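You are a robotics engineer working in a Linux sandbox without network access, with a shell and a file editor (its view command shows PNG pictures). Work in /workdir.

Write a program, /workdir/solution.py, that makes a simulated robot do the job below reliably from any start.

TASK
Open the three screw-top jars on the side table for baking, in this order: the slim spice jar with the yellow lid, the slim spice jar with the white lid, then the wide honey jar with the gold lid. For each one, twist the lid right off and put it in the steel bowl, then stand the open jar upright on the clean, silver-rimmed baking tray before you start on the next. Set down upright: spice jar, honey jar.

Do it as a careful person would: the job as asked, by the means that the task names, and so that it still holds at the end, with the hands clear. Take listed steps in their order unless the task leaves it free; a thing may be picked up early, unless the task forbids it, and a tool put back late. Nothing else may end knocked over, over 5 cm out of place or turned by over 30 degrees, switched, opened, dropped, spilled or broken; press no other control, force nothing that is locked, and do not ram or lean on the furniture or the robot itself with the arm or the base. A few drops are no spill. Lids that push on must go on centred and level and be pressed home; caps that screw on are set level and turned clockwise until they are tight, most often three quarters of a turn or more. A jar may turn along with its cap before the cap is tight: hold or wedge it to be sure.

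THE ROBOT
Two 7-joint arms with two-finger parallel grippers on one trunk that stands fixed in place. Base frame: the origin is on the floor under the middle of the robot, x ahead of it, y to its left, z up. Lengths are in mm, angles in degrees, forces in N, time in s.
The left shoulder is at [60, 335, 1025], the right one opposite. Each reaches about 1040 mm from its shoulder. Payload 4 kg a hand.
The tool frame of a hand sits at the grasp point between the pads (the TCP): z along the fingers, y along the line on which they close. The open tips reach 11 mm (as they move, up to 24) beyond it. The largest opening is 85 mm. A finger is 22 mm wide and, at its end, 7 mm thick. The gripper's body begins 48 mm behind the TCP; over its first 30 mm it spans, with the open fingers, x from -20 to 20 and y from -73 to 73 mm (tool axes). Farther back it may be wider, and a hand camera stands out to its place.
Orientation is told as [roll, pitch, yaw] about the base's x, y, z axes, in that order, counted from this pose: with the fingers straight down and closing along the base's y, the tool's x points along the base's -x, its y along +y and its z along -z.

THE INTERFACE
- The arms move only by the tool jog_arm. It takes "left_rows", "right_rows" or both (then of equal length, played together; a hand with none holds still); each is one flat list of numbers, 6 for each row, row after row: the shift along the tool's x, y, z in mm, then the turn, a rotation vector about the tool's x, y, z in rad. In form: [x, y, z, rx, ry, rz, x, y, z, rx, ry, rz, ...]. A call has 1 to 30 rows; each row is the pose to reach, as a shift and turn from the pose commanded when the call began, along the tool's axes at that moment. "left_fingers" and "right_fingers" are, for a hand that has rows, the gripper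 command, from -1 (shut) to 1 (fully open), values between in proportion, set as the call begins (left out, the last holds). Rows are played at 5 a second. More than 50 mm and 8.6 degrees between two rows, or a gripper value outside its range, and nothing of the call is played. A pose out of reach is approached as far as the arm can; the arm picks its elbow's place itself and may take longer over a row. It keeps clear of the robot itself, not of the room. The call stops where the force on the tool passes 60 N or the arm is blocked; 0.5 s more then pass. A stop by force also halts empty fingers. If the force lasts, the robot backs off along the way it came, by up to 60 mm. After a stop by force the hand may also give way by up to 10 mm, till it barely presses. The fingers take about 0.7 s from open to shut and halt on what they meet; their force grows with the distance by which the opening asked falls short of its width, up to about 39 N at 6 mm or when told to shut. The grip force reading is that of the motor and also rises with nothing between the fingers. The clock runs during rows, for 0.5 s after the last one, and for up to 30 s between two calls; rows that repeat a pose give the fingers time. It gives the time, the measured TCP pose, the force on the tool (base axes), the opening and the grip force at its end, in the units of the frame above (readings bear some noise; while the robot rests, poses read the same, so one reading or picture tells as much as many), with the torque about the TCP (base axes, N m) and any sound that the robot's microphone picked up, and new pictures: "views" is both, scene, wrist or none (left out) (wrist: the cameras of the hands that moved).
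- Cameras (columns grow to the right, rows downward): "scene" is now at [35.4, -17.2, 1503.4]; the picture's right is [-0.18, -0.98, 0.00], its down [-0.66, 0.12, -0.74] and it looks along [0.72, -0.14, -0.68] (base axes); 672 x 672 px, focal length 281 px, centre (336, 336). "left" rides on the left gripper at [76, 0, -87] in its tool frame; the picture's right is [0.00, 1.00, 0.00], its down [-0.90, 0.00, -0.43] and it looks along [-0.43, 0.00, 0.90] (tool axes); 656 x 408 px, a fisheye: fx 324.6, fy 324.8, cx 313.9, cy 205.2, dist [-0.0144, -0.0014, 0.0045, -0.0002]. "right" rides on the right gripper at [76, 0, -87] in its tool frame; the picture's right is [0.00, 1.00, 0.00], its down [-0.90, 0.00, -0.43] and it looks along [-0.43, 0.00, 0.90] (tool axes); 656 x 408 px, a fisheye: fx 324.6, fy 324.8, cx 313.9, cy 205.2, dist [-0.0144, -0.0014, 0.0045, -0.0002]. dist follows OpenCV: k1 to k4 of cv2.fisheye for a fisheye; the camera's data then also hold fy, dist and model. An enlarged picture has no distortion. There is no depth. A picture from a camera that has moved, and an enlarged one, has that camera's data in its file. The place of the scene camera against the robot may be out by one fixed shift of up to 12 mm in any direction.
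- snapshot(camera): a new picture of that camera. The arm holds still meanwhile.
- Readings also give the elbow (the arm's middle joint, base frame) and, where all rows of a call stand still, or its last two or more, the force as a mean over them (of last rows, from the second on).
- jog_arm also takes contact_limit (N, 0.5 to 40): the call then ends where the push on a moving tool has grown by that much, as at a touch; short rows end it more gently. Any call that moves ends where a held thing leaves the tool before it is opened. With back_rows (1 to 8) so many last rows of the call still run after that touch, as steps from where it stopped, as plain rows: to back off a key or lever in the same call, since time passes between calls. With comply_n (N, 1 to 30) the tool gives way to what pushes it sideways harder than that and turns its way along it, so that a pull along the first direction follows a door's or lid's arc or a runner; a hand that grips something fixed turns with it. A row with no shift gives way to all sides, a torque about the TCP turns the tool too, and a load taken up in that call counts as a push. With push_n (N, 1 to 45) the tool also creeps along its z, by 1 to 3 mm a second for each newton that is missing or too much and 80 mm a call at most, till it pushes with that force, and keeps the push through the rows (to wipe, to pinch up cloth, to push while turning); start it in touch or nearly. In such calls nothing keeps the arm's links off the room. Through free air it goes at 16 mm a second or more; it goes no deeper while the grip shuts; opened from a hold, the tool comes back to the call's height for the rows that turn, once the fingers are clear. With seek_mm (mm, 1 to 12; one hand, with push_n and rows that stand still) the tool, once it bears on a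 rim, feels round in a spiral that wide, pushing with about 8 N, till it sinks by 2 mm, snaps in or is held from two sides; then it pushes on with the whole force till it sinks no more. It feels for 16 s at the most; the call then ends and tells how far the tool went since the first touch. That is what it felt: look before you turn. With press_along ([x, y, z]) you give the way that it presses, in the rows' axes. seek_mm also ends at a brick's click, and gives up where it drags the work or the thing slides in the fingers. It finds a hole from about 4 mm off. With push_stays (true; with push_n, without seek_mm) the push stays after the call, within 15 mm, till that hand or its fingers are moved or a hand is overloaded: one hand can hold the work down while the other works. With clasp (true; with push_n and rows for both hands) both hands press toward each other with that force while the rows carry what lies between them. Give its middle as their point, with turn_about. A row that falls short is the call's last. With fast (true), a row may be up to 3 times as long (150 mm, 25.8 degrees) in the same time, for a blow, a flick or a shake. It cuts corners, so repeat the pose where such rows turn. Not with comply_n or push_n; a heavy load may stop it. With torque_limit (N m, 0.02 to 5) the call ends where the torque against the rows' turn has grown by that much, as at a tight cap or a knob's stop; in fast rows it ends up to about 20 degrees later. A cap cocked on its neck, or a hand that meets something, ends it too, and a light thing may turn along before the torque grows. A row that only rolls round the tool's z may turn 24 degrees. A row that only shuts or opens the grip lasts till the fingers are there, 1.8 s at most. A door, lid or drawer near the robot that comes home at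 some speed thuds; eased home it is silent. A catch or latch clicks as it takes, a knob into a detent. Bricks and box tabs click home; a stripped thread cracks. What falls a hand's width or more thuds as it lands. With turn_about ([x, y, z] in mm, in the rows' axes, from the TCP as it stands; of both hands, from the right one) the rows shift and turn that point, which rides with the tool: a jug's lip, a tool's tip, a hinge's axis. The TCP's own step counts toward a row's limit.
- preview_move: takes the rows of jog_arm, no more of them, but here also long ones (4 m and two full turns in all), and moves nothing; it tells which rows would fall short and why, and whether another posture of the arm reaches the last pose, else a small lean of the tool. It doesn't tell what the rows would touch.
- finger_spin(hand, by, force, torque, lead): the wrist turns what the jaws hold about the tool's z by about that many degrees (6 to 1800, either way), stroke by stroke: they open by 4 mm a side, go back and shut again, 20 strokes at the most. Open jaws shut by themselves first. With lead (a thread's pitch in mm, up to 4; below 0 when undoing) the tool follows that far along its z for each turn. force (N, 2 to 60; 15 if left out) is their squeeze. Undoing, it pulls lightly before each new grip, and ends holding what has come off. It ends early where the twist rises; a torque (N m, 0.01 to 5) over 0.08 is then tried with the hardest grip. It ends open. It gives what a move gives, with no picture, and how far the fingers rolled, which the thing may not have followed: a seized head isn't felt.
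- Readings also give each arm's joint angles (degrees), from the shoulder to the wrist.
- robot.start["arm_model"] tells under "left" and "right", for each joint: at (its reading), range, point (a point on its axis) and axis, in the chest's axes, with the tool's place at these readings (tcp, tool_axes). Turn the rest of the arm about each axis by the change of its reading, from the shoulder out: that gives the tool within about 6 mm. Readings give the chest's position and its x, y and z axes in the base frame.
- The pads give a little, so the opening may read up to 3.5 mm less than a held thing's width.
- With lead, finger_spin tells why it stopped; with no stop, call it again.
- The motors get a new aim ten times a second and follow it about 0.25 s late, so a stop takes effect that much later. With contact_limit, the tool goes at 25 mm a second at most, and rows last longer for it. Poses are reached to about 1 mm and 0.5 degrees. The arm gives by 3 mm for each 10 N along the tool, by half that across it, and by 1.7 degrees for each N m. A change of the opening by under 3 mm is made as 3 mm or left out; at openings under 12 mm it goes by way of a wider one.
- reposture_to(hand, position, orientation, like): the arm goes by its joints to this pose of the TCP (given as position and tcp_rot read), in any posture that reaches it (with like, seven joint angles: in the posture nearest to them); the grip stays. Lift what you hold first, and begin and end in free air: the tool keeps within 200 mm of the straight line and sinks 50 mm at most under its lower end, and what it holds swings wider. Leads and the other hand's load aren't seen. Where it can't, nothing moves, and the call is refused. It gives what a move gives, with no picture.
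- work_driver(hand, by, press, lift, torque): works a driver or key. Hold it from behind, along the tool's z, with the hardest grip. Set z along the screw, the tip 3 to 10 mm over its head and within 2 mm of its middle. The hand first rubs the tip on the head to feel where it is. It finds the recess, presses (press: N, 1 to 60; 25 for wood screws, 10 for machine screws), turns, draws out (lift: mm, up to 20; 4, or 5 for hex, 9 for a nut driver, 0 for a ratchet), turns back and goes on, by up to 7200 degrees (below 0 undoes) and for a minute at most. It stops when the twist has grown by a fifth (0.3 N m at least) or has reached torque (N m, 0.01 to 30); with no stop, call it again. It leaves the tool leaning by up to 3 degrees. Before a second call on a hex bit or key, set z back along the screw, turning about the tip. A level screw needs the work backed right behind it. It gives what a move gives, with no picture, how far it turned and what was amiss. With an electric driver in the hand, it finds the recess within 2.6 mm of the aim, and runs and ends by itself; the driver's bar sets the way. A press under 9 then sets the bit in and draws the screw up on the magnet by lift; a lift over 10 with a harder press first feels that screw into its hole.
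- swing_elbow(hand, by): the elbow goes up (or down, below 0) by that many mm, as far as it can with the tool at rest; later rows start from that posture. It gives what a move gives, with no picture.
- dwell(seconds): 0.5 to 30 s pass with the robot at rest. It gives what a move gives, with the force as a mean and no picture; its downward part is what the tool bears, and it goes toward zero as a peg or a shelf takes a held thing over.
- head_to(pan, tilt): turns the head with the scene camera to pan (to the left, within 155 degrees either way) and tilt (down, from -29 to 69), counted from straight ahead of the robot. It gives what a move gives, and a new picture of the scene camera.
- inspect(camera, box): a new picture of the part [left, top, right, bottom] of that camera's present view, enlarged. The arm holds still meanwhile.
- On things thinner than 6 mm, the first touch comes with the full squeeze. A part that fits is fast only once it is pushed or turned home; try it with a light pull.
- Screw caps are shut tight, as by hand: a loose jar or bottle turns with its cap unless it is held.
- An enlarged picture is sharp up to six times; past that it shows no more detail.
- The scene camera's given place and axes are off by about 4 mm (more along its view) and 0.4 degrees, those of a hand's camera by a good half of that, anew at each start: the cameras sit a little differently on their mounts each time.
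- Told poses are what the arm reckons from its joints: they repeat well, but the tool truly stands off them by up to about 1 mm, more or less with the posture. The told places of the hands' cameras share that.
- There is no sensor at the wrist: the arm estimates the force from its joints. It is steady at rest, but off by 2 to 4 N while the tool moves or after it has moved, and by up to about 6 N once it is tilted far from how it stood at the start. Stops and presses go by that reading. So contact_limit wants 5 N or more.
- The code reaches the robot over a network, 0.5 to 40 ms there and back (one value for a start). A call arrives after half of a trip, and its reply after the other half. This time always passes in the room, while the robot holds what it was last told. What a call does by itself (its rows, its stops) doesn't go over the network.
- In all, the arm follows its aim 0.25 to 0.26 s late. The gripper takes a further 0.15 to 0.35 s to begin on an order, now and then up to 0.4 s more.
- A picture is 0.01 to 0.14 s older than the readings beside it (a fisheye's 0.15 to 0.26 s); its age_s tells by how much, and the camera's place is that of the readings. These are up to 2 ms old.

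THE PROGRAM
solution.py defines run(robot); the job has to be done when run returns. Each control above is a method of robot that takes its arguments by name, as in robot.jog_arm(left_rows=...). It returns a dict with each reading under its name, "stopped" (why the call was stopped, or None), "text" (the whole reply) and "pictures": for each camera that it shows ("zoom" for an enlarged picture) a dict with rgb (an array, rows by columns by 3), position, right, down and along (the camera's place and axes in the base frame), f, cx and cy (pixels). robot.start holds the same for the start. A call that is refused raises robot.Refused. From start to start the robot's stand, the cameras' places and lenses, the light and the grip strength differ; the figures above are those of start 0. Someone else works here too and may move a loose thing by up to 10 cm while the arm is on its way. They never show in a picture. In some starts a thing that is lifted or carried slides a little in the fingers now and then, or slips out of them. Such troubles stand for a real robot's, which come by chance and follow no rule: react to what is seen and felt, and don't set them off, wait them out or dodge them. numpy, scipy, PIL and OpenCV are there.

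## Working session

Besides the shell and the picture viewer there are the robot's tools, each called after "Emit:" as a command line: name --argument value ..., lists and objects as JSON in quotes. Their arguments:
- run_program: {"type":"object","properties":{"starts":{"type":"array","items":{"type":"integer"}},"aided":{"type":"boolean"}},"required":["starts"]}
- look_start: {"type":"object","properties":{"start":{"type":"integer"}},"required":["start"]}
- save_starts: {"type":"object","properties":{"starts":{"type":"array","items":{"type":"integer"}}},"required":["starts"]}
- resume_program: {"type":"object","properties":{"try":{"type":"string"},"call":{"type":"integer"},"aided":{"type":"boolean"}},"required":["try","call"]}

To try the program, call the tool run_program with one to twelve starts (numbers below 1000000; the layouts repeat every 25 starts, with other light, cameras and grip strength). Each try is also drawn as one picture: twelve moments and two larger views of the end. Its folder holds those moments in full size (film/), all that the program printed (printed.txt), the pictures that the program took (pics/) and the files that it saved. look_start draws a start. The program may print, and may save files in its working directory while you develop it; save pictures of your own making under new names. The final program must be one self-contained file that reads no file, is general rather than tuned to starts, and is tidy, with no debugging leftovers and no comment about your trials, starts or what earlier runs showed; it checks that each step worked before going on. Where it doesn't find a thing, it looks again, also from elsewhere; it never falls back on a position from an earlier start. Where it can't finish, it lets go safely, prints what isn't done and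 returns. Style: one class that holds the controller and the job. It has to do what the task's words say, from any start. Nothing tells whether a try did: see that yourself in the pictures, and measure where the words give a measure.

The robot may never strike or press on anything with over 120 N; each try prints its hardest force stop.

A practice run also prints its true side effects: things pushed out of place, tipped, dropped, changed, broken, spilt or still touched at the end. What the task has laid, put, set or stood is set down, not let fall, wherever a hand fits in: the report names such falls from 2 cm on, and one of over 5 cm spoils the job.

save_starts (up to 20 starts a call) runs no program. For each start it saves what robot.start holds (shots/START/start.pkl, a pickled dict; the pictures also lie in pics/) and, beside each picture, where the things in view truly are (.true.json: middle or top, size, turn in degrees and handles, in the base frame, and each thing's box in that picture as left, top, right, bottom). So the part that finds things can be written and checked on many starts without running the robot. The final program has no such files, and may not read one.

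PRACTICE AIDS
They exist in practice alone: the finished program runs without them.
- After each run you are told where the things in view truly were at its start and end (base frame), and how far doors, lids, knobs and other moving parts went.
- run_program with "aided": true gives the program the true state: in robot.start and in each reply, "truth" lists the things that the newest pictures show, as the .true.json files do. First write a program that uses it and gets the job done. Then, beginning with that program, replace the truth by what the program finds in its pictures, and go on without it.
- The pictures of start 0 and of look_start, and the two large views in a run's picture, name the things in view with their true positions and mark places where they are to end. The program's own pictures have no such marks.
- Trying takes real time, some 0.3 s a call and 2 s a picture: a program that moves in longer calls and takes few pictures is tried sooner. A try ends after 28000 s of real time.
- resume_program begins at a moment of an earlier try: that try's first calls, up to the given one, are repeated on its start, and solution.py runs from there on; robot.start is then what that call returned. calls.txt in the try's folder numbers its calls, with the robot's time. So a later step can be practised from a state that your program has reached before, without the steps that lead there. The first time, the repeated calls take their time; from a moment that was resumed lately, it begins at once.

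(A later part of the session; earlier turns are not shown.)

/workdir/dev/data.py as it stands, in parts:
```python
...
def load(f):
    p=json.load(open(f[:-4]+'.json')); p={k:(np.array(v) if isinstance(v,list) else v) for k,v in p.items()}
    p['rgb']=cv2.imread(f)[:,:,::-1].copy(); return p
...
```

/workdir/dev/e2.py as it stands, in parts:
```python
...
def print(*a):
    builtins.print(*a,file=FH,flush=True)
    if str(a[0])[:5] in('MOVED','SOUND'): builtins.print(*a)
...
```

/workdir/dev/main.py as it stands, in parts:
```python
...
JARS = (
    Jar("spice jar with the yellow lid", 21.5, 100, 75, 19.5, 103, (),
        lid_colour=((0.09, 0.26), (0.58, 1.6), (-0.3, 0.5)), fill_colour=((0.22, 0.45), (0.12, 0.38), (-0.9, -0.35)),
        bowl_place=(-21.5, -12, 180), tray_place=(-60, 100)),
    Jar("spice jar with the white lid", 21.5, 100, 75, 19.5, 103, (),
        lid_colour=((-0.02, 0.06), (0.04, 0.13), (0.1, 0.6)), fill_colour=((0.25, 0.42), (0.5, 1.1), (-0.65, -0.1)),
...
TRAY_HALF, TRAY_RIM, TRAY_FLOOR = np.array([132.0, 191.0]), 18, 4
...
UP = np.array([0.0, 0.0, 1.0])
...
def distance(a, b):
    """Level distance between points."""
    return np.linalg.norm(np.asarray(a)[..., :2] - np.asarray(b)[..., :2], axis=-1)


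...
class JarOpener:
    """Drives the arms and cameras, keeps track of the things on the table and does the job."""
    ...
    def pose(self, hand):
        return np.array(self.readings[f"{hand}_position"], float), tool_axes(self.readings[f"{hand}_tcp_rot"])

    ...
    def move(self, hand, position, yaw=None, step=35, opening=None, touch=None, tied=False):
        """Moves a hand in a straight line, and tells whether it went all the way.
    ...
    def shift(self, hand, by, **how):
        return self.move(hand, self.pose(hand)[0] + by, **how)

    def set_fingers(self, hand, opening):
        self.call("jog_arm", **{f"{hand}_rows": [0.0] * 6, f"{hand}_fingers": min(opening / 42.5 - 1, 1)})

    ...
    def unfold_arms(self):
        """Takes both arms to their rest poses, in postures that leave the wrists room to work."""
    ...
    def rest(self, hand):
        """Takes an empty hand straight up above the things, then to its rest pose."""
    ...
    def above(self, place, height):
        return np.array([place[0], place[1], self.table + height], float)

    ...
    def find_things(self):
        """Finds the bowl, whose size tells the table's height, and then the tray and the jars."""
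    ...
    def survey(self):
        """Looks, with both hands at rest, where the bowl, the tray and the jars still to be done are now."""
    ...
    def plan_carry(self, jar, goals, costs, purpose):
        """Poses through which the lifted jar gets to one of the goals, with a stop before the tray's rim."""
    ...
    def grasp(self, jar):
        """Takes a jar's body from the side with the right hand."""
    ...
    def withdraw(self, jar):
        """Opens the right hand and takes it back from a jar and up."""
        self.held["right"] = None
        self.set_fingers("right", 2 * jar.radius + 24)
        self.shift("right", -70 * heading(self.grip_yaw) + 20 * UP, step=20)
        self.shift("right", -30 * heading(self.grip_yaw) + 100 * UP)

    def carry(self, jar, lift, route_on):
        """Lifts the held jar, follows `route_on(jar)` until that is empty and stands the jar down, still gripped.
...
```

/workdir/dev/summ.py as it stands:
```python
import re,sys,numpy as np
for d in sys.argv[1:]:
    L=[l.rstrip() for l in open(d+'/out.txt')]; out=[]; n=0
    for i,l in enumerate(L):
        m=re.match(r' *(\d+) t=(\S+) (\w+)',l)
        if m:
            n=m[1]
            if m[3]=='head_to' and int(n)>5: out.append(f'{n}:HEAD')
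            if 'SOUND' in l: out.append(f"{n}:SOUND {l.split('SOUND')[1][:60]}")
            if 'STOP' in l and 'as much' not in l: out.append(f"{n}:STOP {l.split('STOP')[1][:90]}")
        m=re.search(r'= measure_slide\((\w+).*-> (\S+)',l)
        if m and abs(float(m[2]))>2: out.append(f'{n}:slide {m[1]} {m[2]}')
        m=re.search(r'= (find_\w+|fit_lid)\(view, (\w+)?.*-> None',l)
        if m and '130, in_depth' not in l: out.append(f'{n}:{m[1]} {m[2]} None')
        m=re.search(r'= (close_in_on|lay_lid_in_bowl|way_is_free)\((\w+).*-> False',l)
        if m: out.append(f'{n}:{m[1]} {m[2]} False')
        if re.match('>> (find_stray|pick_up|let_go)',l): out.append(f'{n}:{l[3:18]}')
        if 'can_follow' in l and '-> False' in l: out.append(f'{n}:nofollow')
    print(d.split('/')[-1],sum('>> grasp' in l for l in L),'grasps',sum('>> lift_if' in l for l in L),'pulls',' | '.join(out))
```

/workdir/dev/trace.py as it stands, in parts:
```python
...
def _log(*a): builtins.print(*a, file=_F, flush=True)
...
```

View /tmp/m.png

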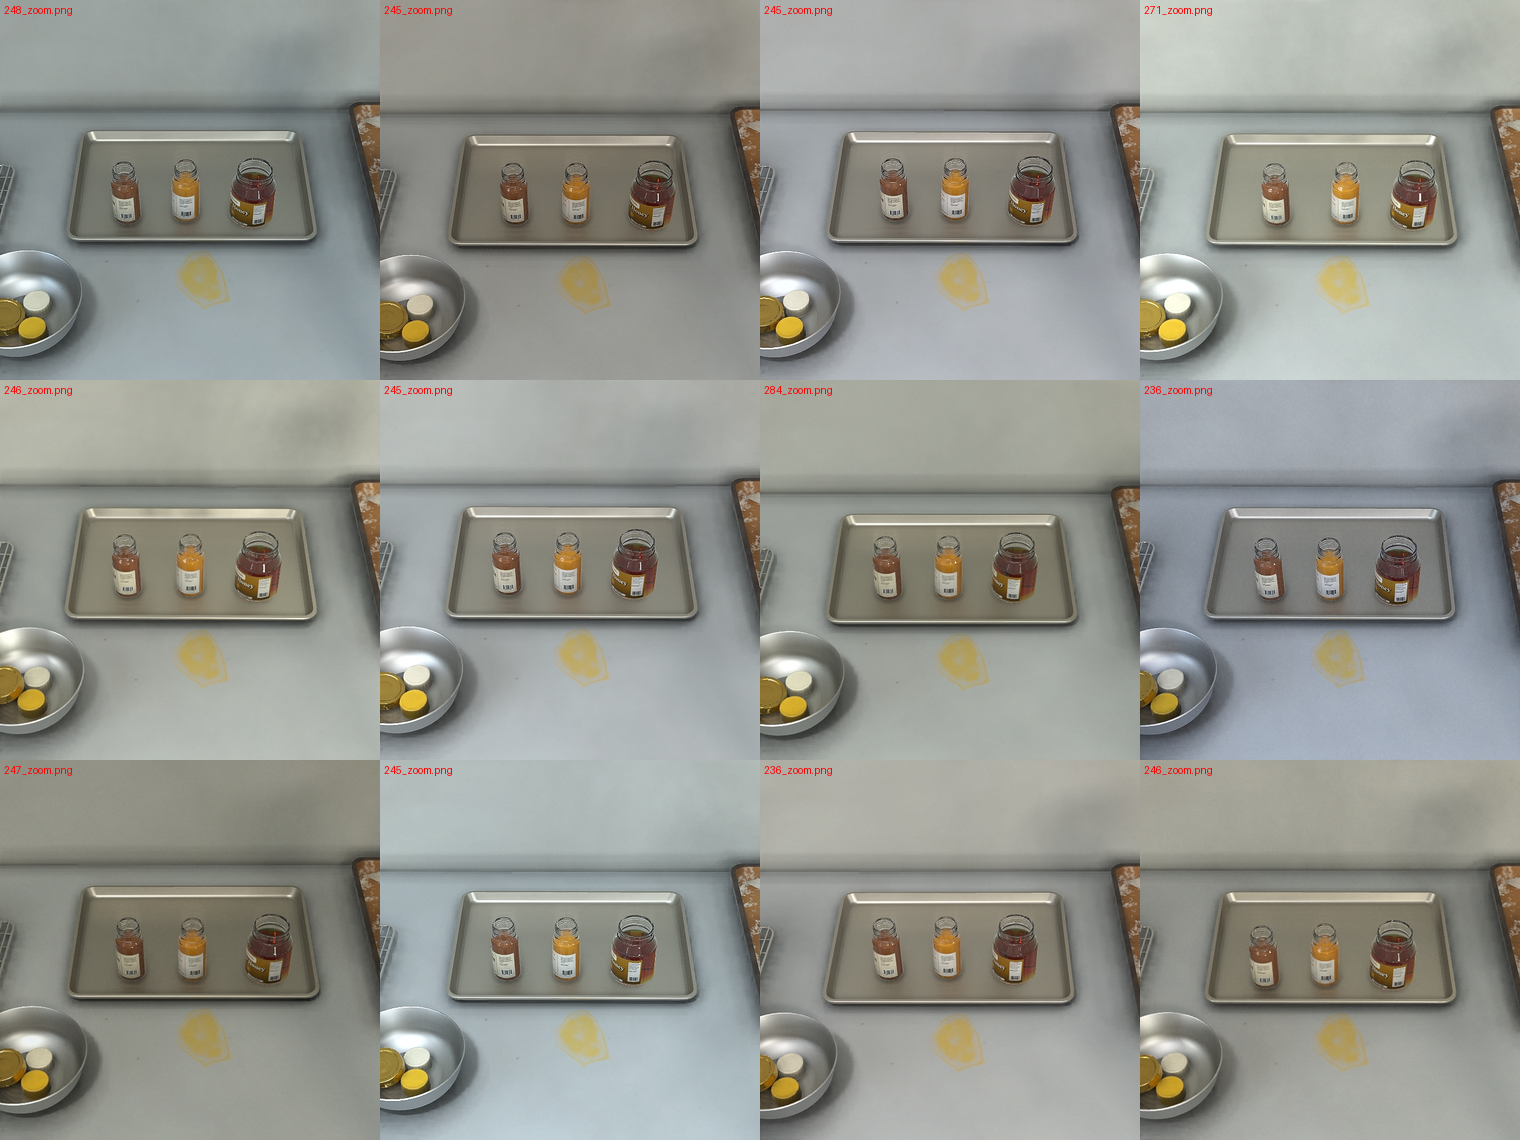

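```bash
cd /workdir; cat > dev/shuffle.py <<'E'


# ---- test harness: the robot itself moves things, then the job runs with the old beliefs
import copy
def move_jar(j, jar, d):
    goal = j.jars[jar] + (*d, 0); j.grasp(jar)
    for _ in range(3):
        route = lambda _: [] if distance(j.jars[jar], goal) < 8 else j.plan_carry(jar, [goal], [0], 'shuffle')
        j.carry(jar, 18, route); break
    j.withdraw(jar); j.rest('right')
def drag(j, at, d, slack):
    d = np.r_[d, 0.]; j.move('left', j.above(at, 170), 0, opening=0)
    j.move('left', j.above(at, 60)); j.move('left', j.above(at, 15), step=3, touch=6); j.shift('left', 4 * UP)
    j.shift('left', d * (1 + slack / np.linalg.norm(d)), step=8); j.shift('left', -10 * d / np.linalg.norm(d)); j.rest('left')
def run(robot):
    j = JarOpener(robot); key = tuple(robot.start['left_position'])
    seen = len(robot.start['text'])
    j.unfold_arms(); j.find_things()
    plan = SCENES[SCENE_OF(robot)]; print('scene', plan); _log('SCENE', plan)
    old = copy.deepcopy((j.jars, j.bowl, j.tray, j.table))
    for what, *d in plan:
        if what == 'bowl': drag(j, j.bowl, d, 42); j.survey()
        elif what == 'tray':
            u = np.array(d) / np.linalg.norm(d); edge = min((TRAY_HALF - 35) / np.maximum(abs(u), 1e-3))
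            drag(j, j.tray[:2] + edge * u - (60 * (abs(u[0]) < .3), 0), d, 15); j.survey()
        elif what == 'drop':
            jar = JARS[d[0]]; orig = j.lay_lid_in_bowl; state = []
            def lay(which, jar=jar, d=d):
                if which == jar and not state:
                    state.append(1); j.move('left', j.pose('left')[0] + (*d[1:], 0)); j.set_fingers('left', 85); j.set_fingers('left', 0)
                return orig(which)
            j.lay_lid_in_bowl = lay
        else: move_jar(j, JARS[what], d); j.survey()
    j.jars, j.bowl, j.tray, j.table = old
    j.unfold_arms = j.find_things = lambda: None
    _log('JOB'); j.run()
E
python3 - <<'E'
import glob,re
for d in sorted(glob.glob('runs/019*')):
    l=open(d+'/out.txt').readline(); print(d,l[:50])
import json; print(open('runs/019_start44/pics/000_scene.json').read()[:400])
E
```

```text
runs/019_start44   1 t=8.0 reposture_to left p=[559.9, 399.6, 1000.
runs/019_start45   1 t=8.5 reposture_to left p=[559.6, 399.8, 1000.
runs/019_start46   1 t=7.7 reposture_to left p=[560.0, 400.1, 1000.
runs/019_start47   1 t=8.4 reposture_to left p=[559.6, 400.2, 1000.
runs/019_start48   1 t=8.6 reposture_to left p=[559.8, 400.0, 1000.
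runs/019_start49   1 t=8.4 reposture_to left p=[560.1, 399.8, 1000.
runs/019_start50   1 t=8.2 reposture_to left p=[560.0, 399.9, 1000.
runs/019_start51   1 t=9.1 reposture_to left p=[559.9, 400.0, 999.9
runs/019_start52   1 t=8.1 reposture_to left p=[560.2, 400.7, 999.7
runs/019_start53   1 t=8.2 reposture_to left p=[559.6, 400.1, 1000.
runs/019_start54   1 t=8.6 reposture_to left p=[560.3, 400.6, 999.4
runs/019_start55   1 t=8.7 reposture_to left p=[559.8, 399.7, 1000.
{"position": [41.9, 3.5, 1513.8], "right": [0.0351, -0.9994, 0.0], "down": [-0.5913, -0.0208, -0.8062], "along": [0.8057, 0.0283, -0.5917], "f": 274.9, "cx": 336.0, "cy": 336.0, "age_s": 0.1}
```

```bash
cd /workdir; cat > dev/mkshuffle.py <<'E'
import json,sys,glob
scenes=eval(sys.argv[1])
keys={s:json.load(open(sorted(glob.glob(f'/workdir/runs/*_start{s}/pics/000_scene.json'))[0]))['position'] for s in scenes}
src=open('/workdir/dev/main.py').read()+open('/workdir/dev/trace.py').read()+open('/workdir/dev/shuffle.py').read()
src+=f"\nSCENES={scenes!r}\nKEYS={keys!r}\ndef SCENE_OF(robot): return min(KEYS,key=lambda s:np.linalg.norm(np.subtract(KEYS[s],robot.start['pictures']['scene']['position'])))\n"
open('/workdir/solution.py','w').write(src)
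E
python3 dev/mkshuffle.py "{44:[(0,70,40)],45:[(0,-80,0)],46:[(1,-80,50)],47:[(0,0,-50)],48:[(2,60,-70)],49:[('bowl',-40,-60)],50:[('bowl',0,90)],51:[('tray',-70,0)],52:[('tray',0,80)],53:[(1,80,40)],54:[('drop',1,0,70)],55:[('drop',2,-10,90)]}"; tail -3 solution.py | cut -c1-300
```

```text
SCENES={44: [(0, 70, 40)], 45: [(0, -80, 0)], 46: [(1, -80, 50)], 47: [(0, 0, -50)], 48: [(2, 60, -70)], 49: [('bowl', -40, -60)], 50: [('bowl', 0, 90)], 51: [('tray', -70, 0)], 52: [('tray', 0, 80)], 53: [(1, 80, 40)], 54: [('drop', 1, 0, 70)], 55: [('drop', 2, -10, 90)]}
KEYS={44: [41.9, 3.5, 1513.8], 45: [28.5, 2.7, 1490.5], 46: [25.0, -0.9, 1486.0], 47: [38.8, 16.2, 1509.7], 48: [23.3, 1.3, 1484.2], 49: [28.0, 14.9, 1491.5], 50: [26.5, -5.4, 1488.1], 51: [30.1, -6.4, 1493.0], 52: [31.7, -4.9, 1495.1], 53: [42.5, 11.1, 1516.6], 54: [20.0, -2.1, 1480.7], 55: [37.1, 
def SCENE_OF(robot): return min(KEYS,key=lambda s:np.linalg.norm(np.subtract(KEYS[s],robot.start['pictures']['scene']['position'])))
```

Emit:
run_program --starts '[44,45,46,47,48,49,50,51,52,53,54,55]' --aided true

```text
start 44: the program ran to its end; ended at 286 s after 200 calls; force stops 0; side effects: none; picture: runs/020_start44/film.png
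truly, at the start (base frame, mm): spice jar middle [620.0, 50.0, 740.0], turned 180.0 degrees; baking tray top [900.0, 0.0, 694.0], turned -90.0 degrees; spice jar middle [620.0, -80.0, 740.0], turned 180.0 degrees; honey jar middle [620.0, -210.0, 738.0], turned 180.0 degrees; lid middle [620.0, -210.0, 782.0], turned 180.0 degrees; lid middle [620.0, -80.0, 784.0], turned 180.0 degrees; lid middle [620.0, 50.0, 784.0], turned 180.0 degrees; steel bowl middle [620.0, 230.0, 720.0], turned 180.0 degrees
truly, at the end (base frame, mm): spice jar middle [832.0, 102.0, 744.0], turned 179.0 degrees; baking tray top [900.0, 0.0, 694.0], turned -90.0 degrees; spice jar middle [831.0, 7.0, 744.0], turned 178.0 degrees; honey jar middle [581.0, -78.0, 738.0], turned -152.0 degrees; lid middle [581.0, -78.0, 782.0], turned -152.0 degrees; steel bowl middle [619.0, 229.0, 720.0], turned -179.0 degrees; lid middle [595.0, 216.0, 706.0], turned 57.0 degrees; lid middle [638.0, 216.0, 706.0], turned 56.0 degrees; floured tray middle [897.0, -564.0, 707.0], turned 180.0 degrees; cooling rack middle [820.0, 500.0, 699.0], turned -92.0 degrees
truly, parts that move: right low cupboard door turns from 0 (shut) to 108 (open) degrees: 0 at the start, 0 to 0 on the way, 0 at the end
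scene [(0, 70, 40)]
Stopped: the right hand can't reach [484. -97. 873.]
Not done: open the honey jar; put the lid of the honey jar in the bowl; stand the honey jar on the tray

start 45: the program ran to its end; ended at 378 s after 265 calls; force stops 0; side effects: none; picture: runs/020_start45/film.png
truly, at the start (base frame, mm): spice jar middle [620.0, 50.0, 740.0], turned 180.0 degrees; baking tray top [900.0, 0.0, 694.0], turned -90.0 degrees; spice jar middle [620.0, -80.0, 740.0], turned 180.0 degrees; honey jar middle [620.0, -210.0, 738.0], turned 180.0 degrees; lid middle [620.0, -210.0, 782.0], turned 180.0 degrees; lid middle [620.0, 50.0, 784.0], turned 180.0 degrees; lid middle [620.0, -80.0, 784.0], turned 180.0 degrees; steel bowl middle [620.0, 230.0, 720.0], turned 180.0 degrees
truly, at the end (base frame, mm): spice jar middle [837.0, 90.0, 744.0], turned 180.0 degrees; spice jar middle [837.0, -5.0, 744.0], turned 178.0 degrees; honey jar middle [838.0, -126.0, 742.0], turned -153.0 degrees; lid middle [622.0, 258.0, 718.0], turned -9.0 degrees; steel bowl middle [620.0, 228.0, 720.0], turned -180.0 degrees; lid middle [598.0, 216.0, 706.0], turned 58.0 degrees; lid middle [641.0, 217.0, 706.0], turned 56.0 degrees; floured tray middle [897.0, -564.0, 707.0], turned -180.0 degrees; cooling rack middle [820.0, 500.0, 699.0], turned -92.0 degrees
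truly, parts that move: right low cupboard door turns from 0 (shut) to 108 (open) degrees: 0 at the start, 0 to 0 on the way, 0 at the end
scene [(0, -80, 0)]
All jars stand open on the tray, their lids lie in the bowl.

start 46: the program ran to its end; ended at 165 s after 110 calls; force stops 0; side effects: spice jar tipped; picture: runs/020_start46/film.png
truly, at the start (base frame, mm): spice jar middle [620.0, 50.0, 740.0], turned 180.0 degrees; baking tray top [900.0, 0.0, 694.0], turned -90.0 degrees; spice jar middle [620.0, -80.0, 740.0], turned 180.0 degrees; honey jar middle [620.0, -210.0, 738.0], turned 180.0 degrees; lid middle [620.0, 50.0, 784.0], turned 180.0 degrees; lid middle [620.0, -210.0, 782.0], turned 180.0 degrees; steel bowl middle [620.0, 230.0, 720.0], turned 180.0 degrees; lid middle [620.0, -80.0, 784.0], turned 180.0 degrees
truly, at the end (base frame, mm): spice jar middle [838.0, 90.0, 744.0], turned 178.0 degrees; baking tray top [900.0, 0.0, 694.0], turned -90.0 degrees; spice jar middle [577.0, -148.0, 712.0], turned 81.0 degrees; honey jar middle [620.0, -210.0, 738.0], turned -180.0 degrees; lid middle [620.0, -210.0, 782.0], turned -180.0 degrees; lid middle [621.0, -156.0, 712.0], turned 81.0 degrees; steel bowl middle [620.0, 230.0, 720.0], turned -180.0 degrees; lid middle [598.0, 217.0, 706.0], turned 55.0 degrees; floured tray middle [897.0, -564.0, 707.0], turned -180.0 degrees; cooling rack middle [820.0, 500.0, 699.0], turned -92.0 degrees
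truly, parts that move: right low cupboard door turns from 0 (shut) to 108 (open) degrees: 0 at the start, 0 to 0 on the way, 0 at the end
scene [(1, -80, 50)]
Stopped: the right hand can't reach [ 680 -340  900]
Not done: open the spice jar with the white lid; put the lid of the spice jar with the white lid in the bowl; stand the spice jar with the white lid on the tray; open the honey jar; put the lid of the honey jar in the bowl; stand the honey jar on the tray

start 47: the program ran to its end; ended at 368 s after 249 calls; force stops 0; side effects: none; picture: runs/020_start47/film.png
truly, at the start (base frame, mm): spice jar middle [620.0, 50.0, 740.0], turned 180.0 degrees; baking tray top [900.0, 0.0, 694.0], turned -90.0 degrees; spice jar middle [620.0, -80.0, 740.0], turned 180.0 degrees; honey jar middle [620.0, -210.0, 738.0], turned 180.0 degrees; lid middle [620.0, -210.0, 782.0], turned 180.0 degrees; lid middle [620.0, 50.0, 784.0], turned 180.0 degrees; lid middle [620.0, -80.0, 784.0], turned 180.0 degrees; steel bowl middle [620.0, 230.0, 720.0], turned 180.0 degrees
truly, at the end (base frame, mm): spice jar middle [837.0, 87.0, 744.0], turned 177.0 degrees; baking tray top [900.0, 0.0, 694.0], turned -90.0 degrees; spice jar middle [837.0, -23.0, 744.0], turned -177.0 degrees; honey jar middle [837.0, -128.0, 742.0], turned -146.0 degrees; lid middle [620.0, 258.0, 719.0], turned 1.0 degrees; steel bowl middle [619.0, 225.0, 720.0], turned -180.0 degrees; lid middle [597.0, 215.0, 706.0], turned 52.0 degrees; lid middle [638.0, 213.0, 706.0], turned 57.0 degrees; floured tray middle [897.0, -564.0, 707.0], turned 180.0 degrees; cooling rack middle [820.0, 500.0, 699.0], turned -92.0 degrees
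truly, parts that move: right low cupboard door turns from 0 (shut) to 108 (open) degrees: 0 at the start, 0 to 0 on the way, 0 at the end
scene [(0, 0, -50)]
All jars stand open on the tray, their lids lie in the bowl.

start 48: the program ran to its end; ended at 374 s after 259 calls; force stops 0; side effects: none; picture: runs/020_start48/film.png
truly, at the start (base frame, mm): spice jar middle [620.0, 50.0, 740.0], turned 180.0 degrees; baking tray top [900.0, 0.0, 694.0], turned -90.0 degrees; spice jar middle [620.0, -80.0, 740.0], turned 180.0 degrees; honey jar middle [620.0, -210.0, 738.0], turned 180.0 degrees; lid middle [620.0, -210.0, 782.0], turned 180.0 degrees; lid middle [620.0, -80.0, 784.0], turned 180.0 degrees; lid middle [620.0, 50.0, 784.0], turned 180.0 degrees; steel bowl middle [620.0, 230.0, 720.0], turned 180.0 degrees
truly, at the end (base frame, mm): spice jar middle [842.0, 100.0, 744.0], turned 177.0 degrees; spice jar middle [842.0, 4.0, 744.0], turned 180.0 degrees; honey jar middle [843.0, -117.0, 742.0], turned -162.0 degrees; lid middle [624.0, 258.0, 718.0], turned -13.0 degrees; steel bowl middle [622.0, 226.0, 720.0], turned 178.0 degrees; lid middle [606.0, 213.0, 706.0], turned 53.0 degrees; lid middle [646.0, 214.0, 706.0], turned 55.0 degrees; floured tray middle [899.0, -565.0, 707.0], turned 180.0 degrees; cooling rack middle [820.0, 500.0, 699.0], turned -92.0 degrees
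truly, parts that move: right low cupboard door turns from 0 (shut) to 108 (open) degrees: 0 at the start, 0 to 0 on the way, 0 at the end
scene [(2, 60, -70)]
All jars stand open on the tray, their lids lie in the bowl.

start 49: the program ran to its end; ended at 342 s after 222 calls; force stops 0; side effects: none; picture: runs/020_start49/film.png
truly, at the start (base frame, mm): spice jar middle [620.0, 50.0, 740.0], turned 180.0 degrees; baking tray top [900.0, 0.0, 694.0], turned -90.0 degrees; spice jar middle [620.0, -80.0, 740.0], turned 180.0 degrees; honey jar middle [620.0, -210.0, 738.0], turned 180.0 degrees; lid middle [620.0, -210.0, 782.0], turned 180.0 degrees; lid middle [620.0, 50.0, 784.0], turned 180.0 degrees; lid middle [620.0, -80.0, 784.0], turned 180.0 degrees; steel bowl middle [620.0, 230.0, 720.0], turned 180.0 degrees
truly, at the end (base frame, mm): spice jar middle [839.0, 100.0, 744.0], turned 179.0 degrees; spice jar middle [840.0, 4.0, 744.0], turned 179.0 degrees; honey jar middle [845.0, -99.0, 742.0], turned -162.0 degrees; lid middle [596.0, 219.0, 709.0], turned -13.0 degrees; steel bowl middle [596.0, 190.0, 720.0], turned -166.0 degrees; lid middle [575.0, 175.0, 706.0], turned 57.0 degrees; lid middle [622.0, 177.0, 706.0], turned 59.0 degrees; floured tray middle [897.0, -564.0, 707.0], turned -180.0 degrees; cooling rack middle [820.0, 500.0, 699.0], turned -92.0 degrees
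truly, parts that move: right low cupboard door turns from 0 (shut) to 108 (open) degrees: 0 at the start, 0 to 0 on the way, 0 at the end
scene [('bowl', -40, -60)]
All jars stand open on the tray, their lids lie in the bowl.

start 50: the program ran to its end; ended at 348 s after 237 calls; force stops 0; side effects: bowl was pushed out of place; picture: runs/020_start50/film.png
truly, at the start (base frame, mm): spice jar middle [670.0, 50.0, 740.0], turned 180.0 degrees; baking tray top [950.0, 0.0, 694.0], turned -90.0 degrees; spice jar middle [670.0, -80.0, 740.0], turned 180.0 degrees; honey jar middle [670.0, -210.0, 738.0], turned 180.0 degrees; lid middle [670.0, 50.0, 784.0], turned 180.0 degrees; lid middle [670.0, -210.0, 782.0], turned 180.0 degrees; lid middle [670.0, -80.0, 784.0], turned 180.0 degrees; steel bowl middle [670.0, 230.0, 720.0], turned 180.0 degrees
truly, at the end (base frame, mm): spice jar middle [896.0, 99.0, 744.0], turned 178.0 degrees; spice jar middle [900.0, 5.0, 744.0], turned 180.0 degrees; honey jar middle [900.0, -100.0, 742.0], turned -171.0 degrees; lid middle [666.0, 346.0, 719.0], turned -22.0 degrees; lid middle [644.0, 305.0, 706.0], turned 56.0 degrees; steel bowl middle [667.0, 315.0, 720.0], turned 176.0 degrees; lid middle [689.0, 304.0, 706.0], turned 51.0 degrees; floured tray middle [947.0, -564.0, 707.0], turned 180.0 degrees; cooling rack middle [870.0, 500.0, 699.0], turned -92.0 degrees
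truly, parts that move: right low cupboard door turns from 0 (shut) to 108 (open) degrees: 0 at the start, 0 to 0 on the way, 0 at the end
scene [('bowl', 0, 90)]
All jars stand open on the tray, their lids lie in the bowl.

start 51: the program crashed; ended at 30 s after 8 calls; force stops 0; side effects: none; picture: runs/020_start51/film.png
truly, at the start (base frame, mm): spice jar middle [620.0, 100.0, 740.0], turned 180.0 degrees; baking tray top [900.0, 50.0, 694.0], turned -90.0 degrees; spice jar middle [620.0, -30.0, 740.0], turned 180.0 degrees; honey jar middle [620.0, -160.0, 738.0], turned 180.0 degrees; lid middle [620.0, -160.0, 782.0], turned 180.0 degrees; lid middle [620.0, 100.0, 784.0], turned 180.0 degrees; lid middle [620.0, -30.0, 784.0], turned 180.0 degrees; steel bowl middle [620.0, 280.0, 720.0], turned 180.0 degrees
truly, at the end (base frame, mm): spice jar middle [620.0, 100.0, 740.0], turned 180.0 degrees; baking tray top [900.0, 50.0, 694.0], turned -90.0 degrees; spice jar middle [620.0, -30.0, 740.0], turned 180.0 degrees; honey jar middle [620.0, -160.0, 738.0], turned 180.0 degrees; lid middle [620.0, 100.0, 784.0], turned 180.0 degrees; lid middle [620.0, -30.0, 784.0], turned 180.0 degrees; lid middle [620.0, -160.0, 782.0], turned 180.0 degrees; baking tray middle [900.0, 50.0, 699.0], turned -90.0 degrees; steel bowl middle [620.0, 280.0, 720.0], turned 180.0 degrees; floured tray middle [897.0, -514.0, 707.0], turned 180.0 degrees
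scene [('tray', -70, 0)]
Traceback (most recent call last):
  File "solution.py", line 1021, in run
    drag(j, j.tray[:2] + edge * u - (60 * (abs(u[0]) < .3), 0), d, 15); j.survey()
    ~~~~^^^^^^^^^^^^^^^^^^^^^^^^^^^^^^^^^^^^^^^^^^^^^^^^^^^^^^^^^^^^^^
  File "solution.py", line 1008, in drag
    d = np.r_[d, 0.]; j.move('left', j.above(at, 170), 0, opening=0)
                      ~~~~~~^^^^^^^^^^^^^^^^^^^^^^^^^^^^^^^^^^^^^^^^
  File "solution.py", line 431, in move
    raise RuntimeError(f"the {hand} hand can't reach {np.round(position)}")
RuntimeError: the left hand can't reach [794.  44. 869.]

start 52: the program crashed; ended at 27 s after 8 calls; force stops 0; side effects: none; picture: runs/020_start52/film.png
truly, at the start (base frame, mm): spice jar middle [620.0, 50.0, 740.0], turned 180.0 degrees; baking tray top [900.0, 0.0, 694.0], turned -90.0 degrees; spice jar middle [620.0, -80.0, 740.0], turned 180.0 degrees; honey jar middle [620.0, -210.0, 738.0], turned 180.0 degrees; lid middle [620.0, -210.0, 782.0], turned 180.0 degrees; lid middle [620.0, 50.0, 784.0], turned 180.0 degrees; lid middle [620.0, -80.0, 784.0], turned 180.0 degrees; steel bowl middle [620.0, 230.0, 720.0], turned 180.0 degrees
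truly, at the end (base frame, mm): spice jar middle [620.0, 50.0, 740.0], turned 180.0 degrees; baking tray top [900.0, 0.0, 694.0], turned -90.0 degrees; spice jar middle [620.0, -80.0, 740.0], turned 180.0 degrees; honey jar middle [620.0, -210.0, 738.0], turned 180.0 degrees; lid middle [620.0, -210.0, 782.0], turned 180.0 degrees; steel bowl middle [620.0, 230.0, 720.0], turned 180.0 degrees; lid middle [620.0, 50.0, 784.0], turned 180.0 degrees; lid middle [620.0, -80.0, 784.0], turned 180.0 degrees; baking tray middle [900.0, 0.0, 699.0], turned -90.0 degrees; cooling rack middle [820.0, 500.0, 699.0], turned -92.0 degrees; floured tray middle [897.0, -564.0, 707.0], turned 180.0 degrees
scene [('tray', 0, 80)]
Traceback (most recent call last):
  File "solution.py", line 1021, in run
    drag(j, j.tray[:2] + edge * u - (60 * (abs(u[0]) < .3), 0), d, 15); j.survey()
    ~~~~^^^^^^^^^^^^^^^^^^^^^^^^^^^^^^^^^^^^^^^^^^^^^^^^^^^^^^^^^^^^^^
  File "solution.py", line 1008, in drag
    d = np.r_[d, 0.]; j.move('left', j.above(at, 170), 0, opening=0)
                      ~~~~~~^^^^^^^^^^^^^^^^^^^^^^^^^^^^^^^^^^^^^^^^
  File "solution.py", line 431, in move
    raise RuntimeError(f"the {hand} hand can't reach {np.round(position)}")
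RuntimeError: the left hand can't reach [834. 153. 873.]

start 53: the program ran to its end; ended at 373 s after 258 calls; force stops 0; side effects: none; picture: runs/020_start53/film.png
truly, at the start (base frame, mm): spice jar middle [670.0, 50.0, 740.0], turned 180.0 degrees; baking tray top [950.0, 0.0, 694.0], turned -90.0 degrees; spice jar middle [670.0, -80.0, 740.0], turned 180.0 degrees; honey jar middle [670.0, -210.0, 738.0], turned 180.0 degrees; lid middle [670.0, -210.0, 782.0], turned 180.0 degrees; lid middle [670.0, 50.0, 784.0], turned 180.0 degrees; steel bowl middle [670.0, 230.0, 720.0], turned 180.0 degrees; lid middle [670.0, -80.0, 784.0], turned 180.0 degrees
truly, at the end (base frame, mm): spice jar middle [871.0, 102.0, 744.0], turned 177.0 degrees; spice jar middle [884.0, 8.0, 744.0], turned 179.0 degrees; honey jar middle [885.0, -97.0, 742.0], turned -163.0 degrees; lid middle [669.0, 254.0, 710.0], turned -15.0 degrees; steel bowl middle [670.0, 224.0, 720.0], turned 179.0 degrees; lid middle [648.0, 210.0, 706.0], turned 53.0 degrees; lid middle [692.0, 209.0, 706.0], turned 51.0 degrees; floured tray middle [947.0, -564.0, 707.0], turned 180.0 degrees; cooling rack middle [870.0, 500.0, 699.0], turned -92.0 degrees
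truly, parts that move: right low cupboard door turns from 0 (shut) to 108 (open) degrees: 0 at the start, 0 to 0 on the way, 0 at the end
scene [(1, 80, 40)]
All jars stand open on the tray, their lids lie in the bowl.

start 54: the program ran to its end; ended at 364 s after 244 calls; force stops 0; side effects: none; picture: runs/020_start54/film.png
truly, at the start (base frame, mm): spice jar middle [620.0, 100.0, 740.0], turned 180.0 degrees; baking tray top [900.0, 50.0, 694.0], turned -90.0 degrees; spice jar middle [620.0, -30.0, 740.0], turned 180.0 degrees; honey jar middle [620.0, -160.0, 738.0], turned 180.0 degrees; lid middle [620.0, -160.0, 782.0], turned 180.0 degrees; lid middle [620.0, -30.0, 784.0], turned 180.0 degrees; lid middle [620.0, 100.0, 784.0], turned 180.0 degrees; steel bowl middle [620.0, 280.0, 720.0], turned 180.0 degrees
truly, at the end (base frame, mm): spice jar middle [846.0, 146.0, 744.0], turned 180.0 degrees; spice jar middle [846.0, 50.0, 744.0], turned 179.0 degrees; honey jar middle [846.0, -54.0, 742.0], turned -164.0 degrees; lid middle [620.0, 313.0, 719.0], turned -12.0 degrees; steel bowl middle [620.0, 280.0, 720.0], turned 180.0 degrees; lid middle [600.0, 269.0, 706.0], turned 55.0 degrees; lid middle [642.0, 269.0, 706.0], turned 119.0 degrees; floured tray middle [897.0, -514.0, 707.0], turned 180.0 degrees; cooling rack middle [820.0, 550.0, 699.0], turned -92.0 degrees
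truly, parts that move: right low cupboard door turns from 0 (shut) to 108 (open) degrees: 0 at the start, 0 to 0 on the way, 0 at the end
scene [('drop', 1, 0, 70)]
All jars stand open on the tray, their lids lie in the bowl.

start 55: the program ran to its end; ended at 417 s after 291 calls; force stops 0; side effects: none; picture: runs/020_start55/film.png
truly, at the start (base frame, mm): spice jar middle [620.0, 50.0, 740.0], turned 180.0 degrees; baking tray top [900.0, 0.0, 694.0], turned -90.0 degrees; spice jar middle [620.0, -80.0, 740.0], turned 180.0 degrees; honey jar middle [620.0, -210.0, 738.0], turned 180.0 degrees; lid middle [620.0, -210.0, 782.0], turned 180.0 degrees; lid middle [620.0, 50.0, 784.0], turned 180.0 degrees; steel bowl middle [620.0, 230.0, 720.0], turned 180.0 degrees; lid middle [620.0, -80.0, 784.0], turned 180.0 degrees
truly, at the end (base frame, mm): spice jar middle [831.0, 103.0, 744.0], turned 178.0 degrees; spice jar middle [827.0, 12.0, 744.0], turned -176.0 degrees; honey jar middle [830.0, -93.0, 742.0], turned -151.0 degrees; lid middle [621.0, 264.0, 719.0], turned -14.0 degrees; steel bowl middle [620.0, 230.0, 720.0], turned 180.0 degrees; lid middle [601.0, 220.0, 706.0], turned 54.0 degrees; lid middle [642.0, 219.0, 706.0], turned 62.0 degrees; floured tray middle [897.0, -564.0, 707.0], turned 180.0 degrees; cooling rack middle [820.0, 500.0, 699.0], turned -92.0 degrees
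truly, parts that move: right low cupboard door turns from 0 (shut) to 108 (open) degrees: 0 at the start, 0 to 0 on the way, 0 at the end
scene [('drop', 2, -10, 90)]
All jars stand open on the tray, their lids lie in the bowl.
```

```bash
cd /workdir; python3 dev/summ.py runs/020*; tail -42 runs/020_start44/out.txt | grep -v -e truth | cut -c1-210
```

```text
020_start44 4 grasps 2 pulls 30:close_in_on yellow False | 152:slide white 5.0 | 175:slide honey 20.0 | 184:let_go()
020_start45 5 grasps 3 pulls 30:find_jar yellow None | 30:close_in_on yellow False | 106:slide white 18.0 | 222:find_bowl None None
020_start46 3 grasps 1 pulls 87:nofollow | 92:find_jar white None | 92:close_in_on white False | 100:let_go()
020_start47 5 grasps 3 pulls 17:slide yellow 18.0 | 168:slide honey 23.0 | 210:find_bowl None None
020_start48 5 grasps 3 pulls 74:slide yellow 18.0
020_start49 3 grasps 3 pulls 185:find_bowl None None
020_start50 4 grasps 3 pulls 157:slide honey 3.0
020_start51 0 grasps 0 pulls 
020_start52 0 grasps 0 pulls 
020_start53 5 grasps 3 pulls 73:slide yellow 17.0 | 234:slide honey 4.0 | 236:slide honey 6.0
020_start54 4 grasps 3 pulls 108:find_lid white None | 108:find_stray_lid( | 110:find_lid white None | 118:find_lid white None | 120:pick_up_lid(whi | 209:find_bowl None None
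020_start55 6 grasps 3 pulls 51:slide yellow inf | 99:slide white 5.0 | 101:slide white 6.0 | 218:find_lid honey None | 218:find_stray_lid( | 220:find_lid honey None | 228:pick_up_lid(hon | 268:slide honey 4.0
     = find_jar(view, honey, True, [ 622.  -214.3  689.7], 40, in_depth=True) -> [ 624.5 -213.8  690.3] 0.6s
     = way_is_free(honey, view) -> True 0.0s
166 t=259.8 jog_arm right p=[561.1, -200.2, 734.3] r=[-0.3, 78.2, 167.6] F=[0.9, -0.8, 0.7] w=85.3 q=[41, 82, -2, 123, -53, -95, -20]
167 t=262.1 jog_arm right p=[617.8, -211.4, 732.5] r=[0.4, 77.8, 168.8] F=[0.5, 0.4, 0.5] w=85.3 q=[36, 80, 2, 118, -46, -89, -15]
168 t=262.1 snapshot right
     = find_jar(view, honey, True, [ 624.5 -213.8  689.7], 16, in_depth=True) -> [ 619.3 -211.7  689.5] 0.4s
169 t=263.5 jog_arm right p=[619.2, -212.1, 734.4] r=[0.2, 77.8, 168.1] F=[1.3, 0.4, 1.6] w=85.3 q=[36, 80, 2, 118, -46, -88, -14]
     = close_in_on(honey) -> True 1.6s
170 t=265.2 jog_arm right p=[619.2, -211.5, 734.7] r=[0.1, 77.8, 168.0] F=[0.8, -0.6, 0.5] w=68.0 q=[36, 80, 2, 118, -46, -88, -14]
     = can_follow(right, [[ 619.2 -211.5  734.7  -12. ] [ 600.5 -144.1  734.7    0. ] [ 581.8  -76.7  734.7   12. ]]) -> True 0.0s
     = choose_path(right, arr(2275, 3, 4), arr(2275,), bring the honey jar in reach, opening=90.0, ignore=honey, load=35.0) -> [[ 619.2 -211.5  734.7  -12. ] [ 600.5 -144.1  734.7    0. ] [ 581.8  -76.7  734.7 
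>> carry(honey, 18, fn)
171 t=265.2 snapshot right
172 t=266.7 jog_arm right p=[619.3, -211.6, 752.3] r=[0.1, 78.1, 167.9] F=[1.1, 0.0, -4.4] w=68.0 q=[36, 77, 2, 120, -46, -88, -14]
173 t=266.7 snapshot right
     = measure_slide(honey, view, [ 619.3 -211.7  689.7], view, [ 619.6 -211.9  707.3]) -> 1.0 0.0s
     = can_follow(right, [[ 619.3 -211.6  752.3  -12. ] [ 600.6 -144.2  752.3    0. ] [ 581.9  -76.9  752.3   12. ]]) -> True 0.0s
     = choose_path(right, arr(2250, 3, 4), arr(2250,), bring the honey jar in reach, opening=90.0, ignore=honey, load=35.0) -> [[ 619.3 -211.6  752.3  -12. ] [ 600.6 -144.2  752.3    0. ] [ 581.9  -76.9  752.3 
174 t=269.7 jog_arm right p=[581.6, -77.4, 753.3] r=[-0.6, 78.2, -168.3] F=[1.1, -1.9, 3.0] w=67.7 q=[44, 79, 6, 124, -29, -95, -16]
175 t=269.7 snapshot right
     = measure_slide(honey, view, [ 619.3 -211.7  689.7], view, [582.  -77.4 708.3]) -> 20.0 0.0s
>> stand_down(honey)
176 t=270.8 dwell 
177 t=271.9 jog_arm right p=[581.8, -77.4, 753.3] r=[-0.6, 78.2, -168.3] F=[-0.1, -2.0, -0.7] w=67.7 q=[44, 79, 6, 124, -29, -95, -16] STOP stopped in row 2 (right hand): the force on the tool changed by as muc
178 t=272.9 jog_arm right p=[581.8, -77.8, 753.1] r=[-2.3, 78.4, -169.9] F=[-0.1, -1.5, -0.5] w=67.3 q=[44, 79, 6, 124, -29, -95, -16] STOP stopped in row 3 (right hand): the force on the tool changed by as muc
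     = carry(honey, 18, fn) -> False 0.8s
>> withdraw(honey)
179 t=274.1 jog_arm right p=[581.8, -76.7, 752.9] r=[0.2, 78.3, -167.5] F=[0.9, -1.5, 0.5] w=85.3 q=[45, 79, 6, 124, -29, -95, -16]
180 t=275.6 jog_arm right p=[513.5, -90.8, 773.2] r=[0.2, 78.1, -167.6] F=[0.1, -0.3, -1.3] w=85.3 q=[50, 80, 2, 134, -37, -105, -23]
181 t=277.1 jog_arm right p=[490.4, -97.0, 854.1] r=[0.0, 78.0, -167.7] F=[-0.5, -1.4, -1.7] w=85.3 q=[40, 70, -13, 145, -37, -113, -10]
182 t=277.8 jog_arm right p=[489.1, -95.5, 858.2] r=[-0.1, 78.1, -168.3] F=[0.5, -1.7, -0.5] w=85.3 q=[35, 71, -21, 145, -37, -117, -4]
183 t=278.5 jog_arm right p=[489.0, -94.6, 860.0] r=[0.0, 78.0, -168.1] F=[0.1, -0.2, -0.3] w=85.3 q=[35, 70, -21, 145, -37, -117, -3]
184 t=279.2 jog_arm right p=[488.7, -94.1, 862.4] r=[-0.3, 78.2, -169.0] F=[-1.9, -0.5, -0.8] w=85.3 q=[35, 71, -22, 145, -38, -117, -2]
>> let_go()
185 t=280.4 jog_arm left p=[560.2, 399.3, 1000.8] r=[0.0, 0.0, -179.9] F=[0.2, 0.5, 0.8] w=61.6 q=[-23, 31, -26, 76, 13, 76, -3]
186 t=281.3 jog_arm left p=[560.0, 400.3, 999.8] r=[0.0, 0.0, -179.9] F=[0.8, -0.9, 0.3] w=61.6 q=[-23, 31, -26, 76, 13, 76, -3]
187 t=282.6 jog_arm right p=[577.1, -75.1, 892.4] r=[-0.2, 78.2, -168.8] F=[-0.8, -1.1, -0.2] w=85.3 q=[30, 57, -15, 134, -28, -93, 6]
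188 t=285.6 jog_arm right p=[681.3, -339.1, 901.5] r=[0.6, 78.2, -149.1] F=[1.1, -1.8, -1.3] w=85.3 q=[-14, 54, 15, 116, 54, -82, -15]
```

```bash
cd /workdir; grep -v truth runs/020_start46/out.txt | grep -A100 -E '^ *88 t=' | cut -c1-230
```

```text
 88 t=146.5 jog_arm right p=[504.2, -138.5, 889.9] r=[-1.6, 78.2, 166.8] F=[-0.2, -4.3, -2.4] w=67.6 q=[29, 67, -41, 134, -64, -118, 5]
 89 t=147.8 jog_arm right p=[417.6, -120.9, 849.1] r=[0.3, 78.0, 168.4] F=[2.6, -4.2, -0.5] w=67.6 q=[52, 71, -32, 134, -82, -112, -15]
 90 t=147.8 snapshot right
     = find_jar(view, white, True, [ 524.6 -143.   689.4], 60, in_depth=True) -> [ 551.4 -146.8  649.4] 0.4s
     = find_jar(view, honey, True, [ 622.6 -218.   689.4], 130, in_depth=True) -> [ 631.2 -218.   683.8] 0.5s
     = way_is_free(white, view) -> True 0.5s
 91 t=150.2 jog_arm right p=[463.0, -128.3, 739.4] r=[0.6, 78.0, 168.4] F=[1.4, -2.9, 0.0] w=67.6 q=[56, 83, -13, 123, -72, -98, -20]
 92 t=150.2 snapshot right
     = find_jar(view, white, True, [ 551.4 -146.8  689.4], 40, in_depth=True) -> None 0.2s
     = close_in_on(white) -> False 1.3s
>> withdraw(white)
 93 t=151.2 jog_arm right p=[463.2, -128.0, 739.6] r=[0.4, 78.0, 168.1] F=[0.9, -2.7, 0.2] w=67.6 q=[56, 83, -13, 123, -72, -98, -20]
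 94 t=152.8 jog_arm right p=[394.1, -113.4, 759.2] r=[0.5, 78.0, 168.3] F=[1.3, -4.6, 1.1] w=67.6 q=[66, 81, -18, 126, -85, -98, -24]
 95 t=154.1 jog_arm right p=[365.1, -107.6, 859.5] r=[0.4, 78.0, 168.3] F=[1.1, -3.3, -0.3] w=67.6 q=[68, 66, -25, 133, -94, -100, -18]
 96 t=155.4 jog_arm right p=[453.3, -126.9, 889.8] r=[0.4, 78.0, 168.1] F=[0.5, -2.1, -3.3] w=67.6 q=[55, 58, -19, 135, -79, -96, -9]
 97 t=157.0 jog_arm right p=[496.2, -166.3, 891.5] r=[0.9, 77.9, 176.7] F=[-0.1, -3.5, -4.4] w=67.6 q=[36, 63, -24, 145, -57, -110, -8]
 98 t=158.0 jog_arm right p=[499.1, -168.3, 891.4] r=[1.0, 77.8, 176.9] F=[2.6, -4.4, -1.4] w=67.6 q=[28, 66, -32, 145, -54, -117, -2]
 99 t=158.8 jog_arm right p=[502.1, -169.4, 891.1] r=[1.0, 77.8, 176.9] F=[2.1, -3.7, -2.3] w=67.6 q=[28, 66, -32, 145, -54, -117, -2]
100 t=159.5 jog_arm right p=[504.1, -170.5, 891.2] r=[1.0, 77.8, 177.5] F=[-0.1, -4.3, -2.8] w=67.6 q=[27, 66, -32, 145, -52, -117, -1]
>> let_go()
101 t=160.6 jog_arm left p=[560.4, 400.6, 999.8] r=[0.1, -0.2, -179.9] F=[-0.6, 0.9, -0.8] w=61.7 q=[-24, 32, -28, 76, 14, 76, -4]
102 t=161.5 jog_arm left p=[560.5, 399.3, 999.9] r=[0.1, -0.2, -179.9] F=[-0.9, 1.0, -1.5] w=61.7 q=[-24, 32, -28, 76, 14, 76, -4]
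103 t=162.8 jog_arm right p=[592.7, -188.9, 921.5] r=[1.0, 77.8, 177.4] F=[1.1, -3.1, -3.6] w=67.6 q=[20, 52, -20, 137, -38, -93, 8]
104 t=165.2 jog_arm right p=[679.1, -340.3, 899.8] r=[0.9, 78.2, -149.1] F=[2.1, -2.8, -4.6] w=67.6 q=[-21, 54, 6, 117, 56, -76, -10]
```

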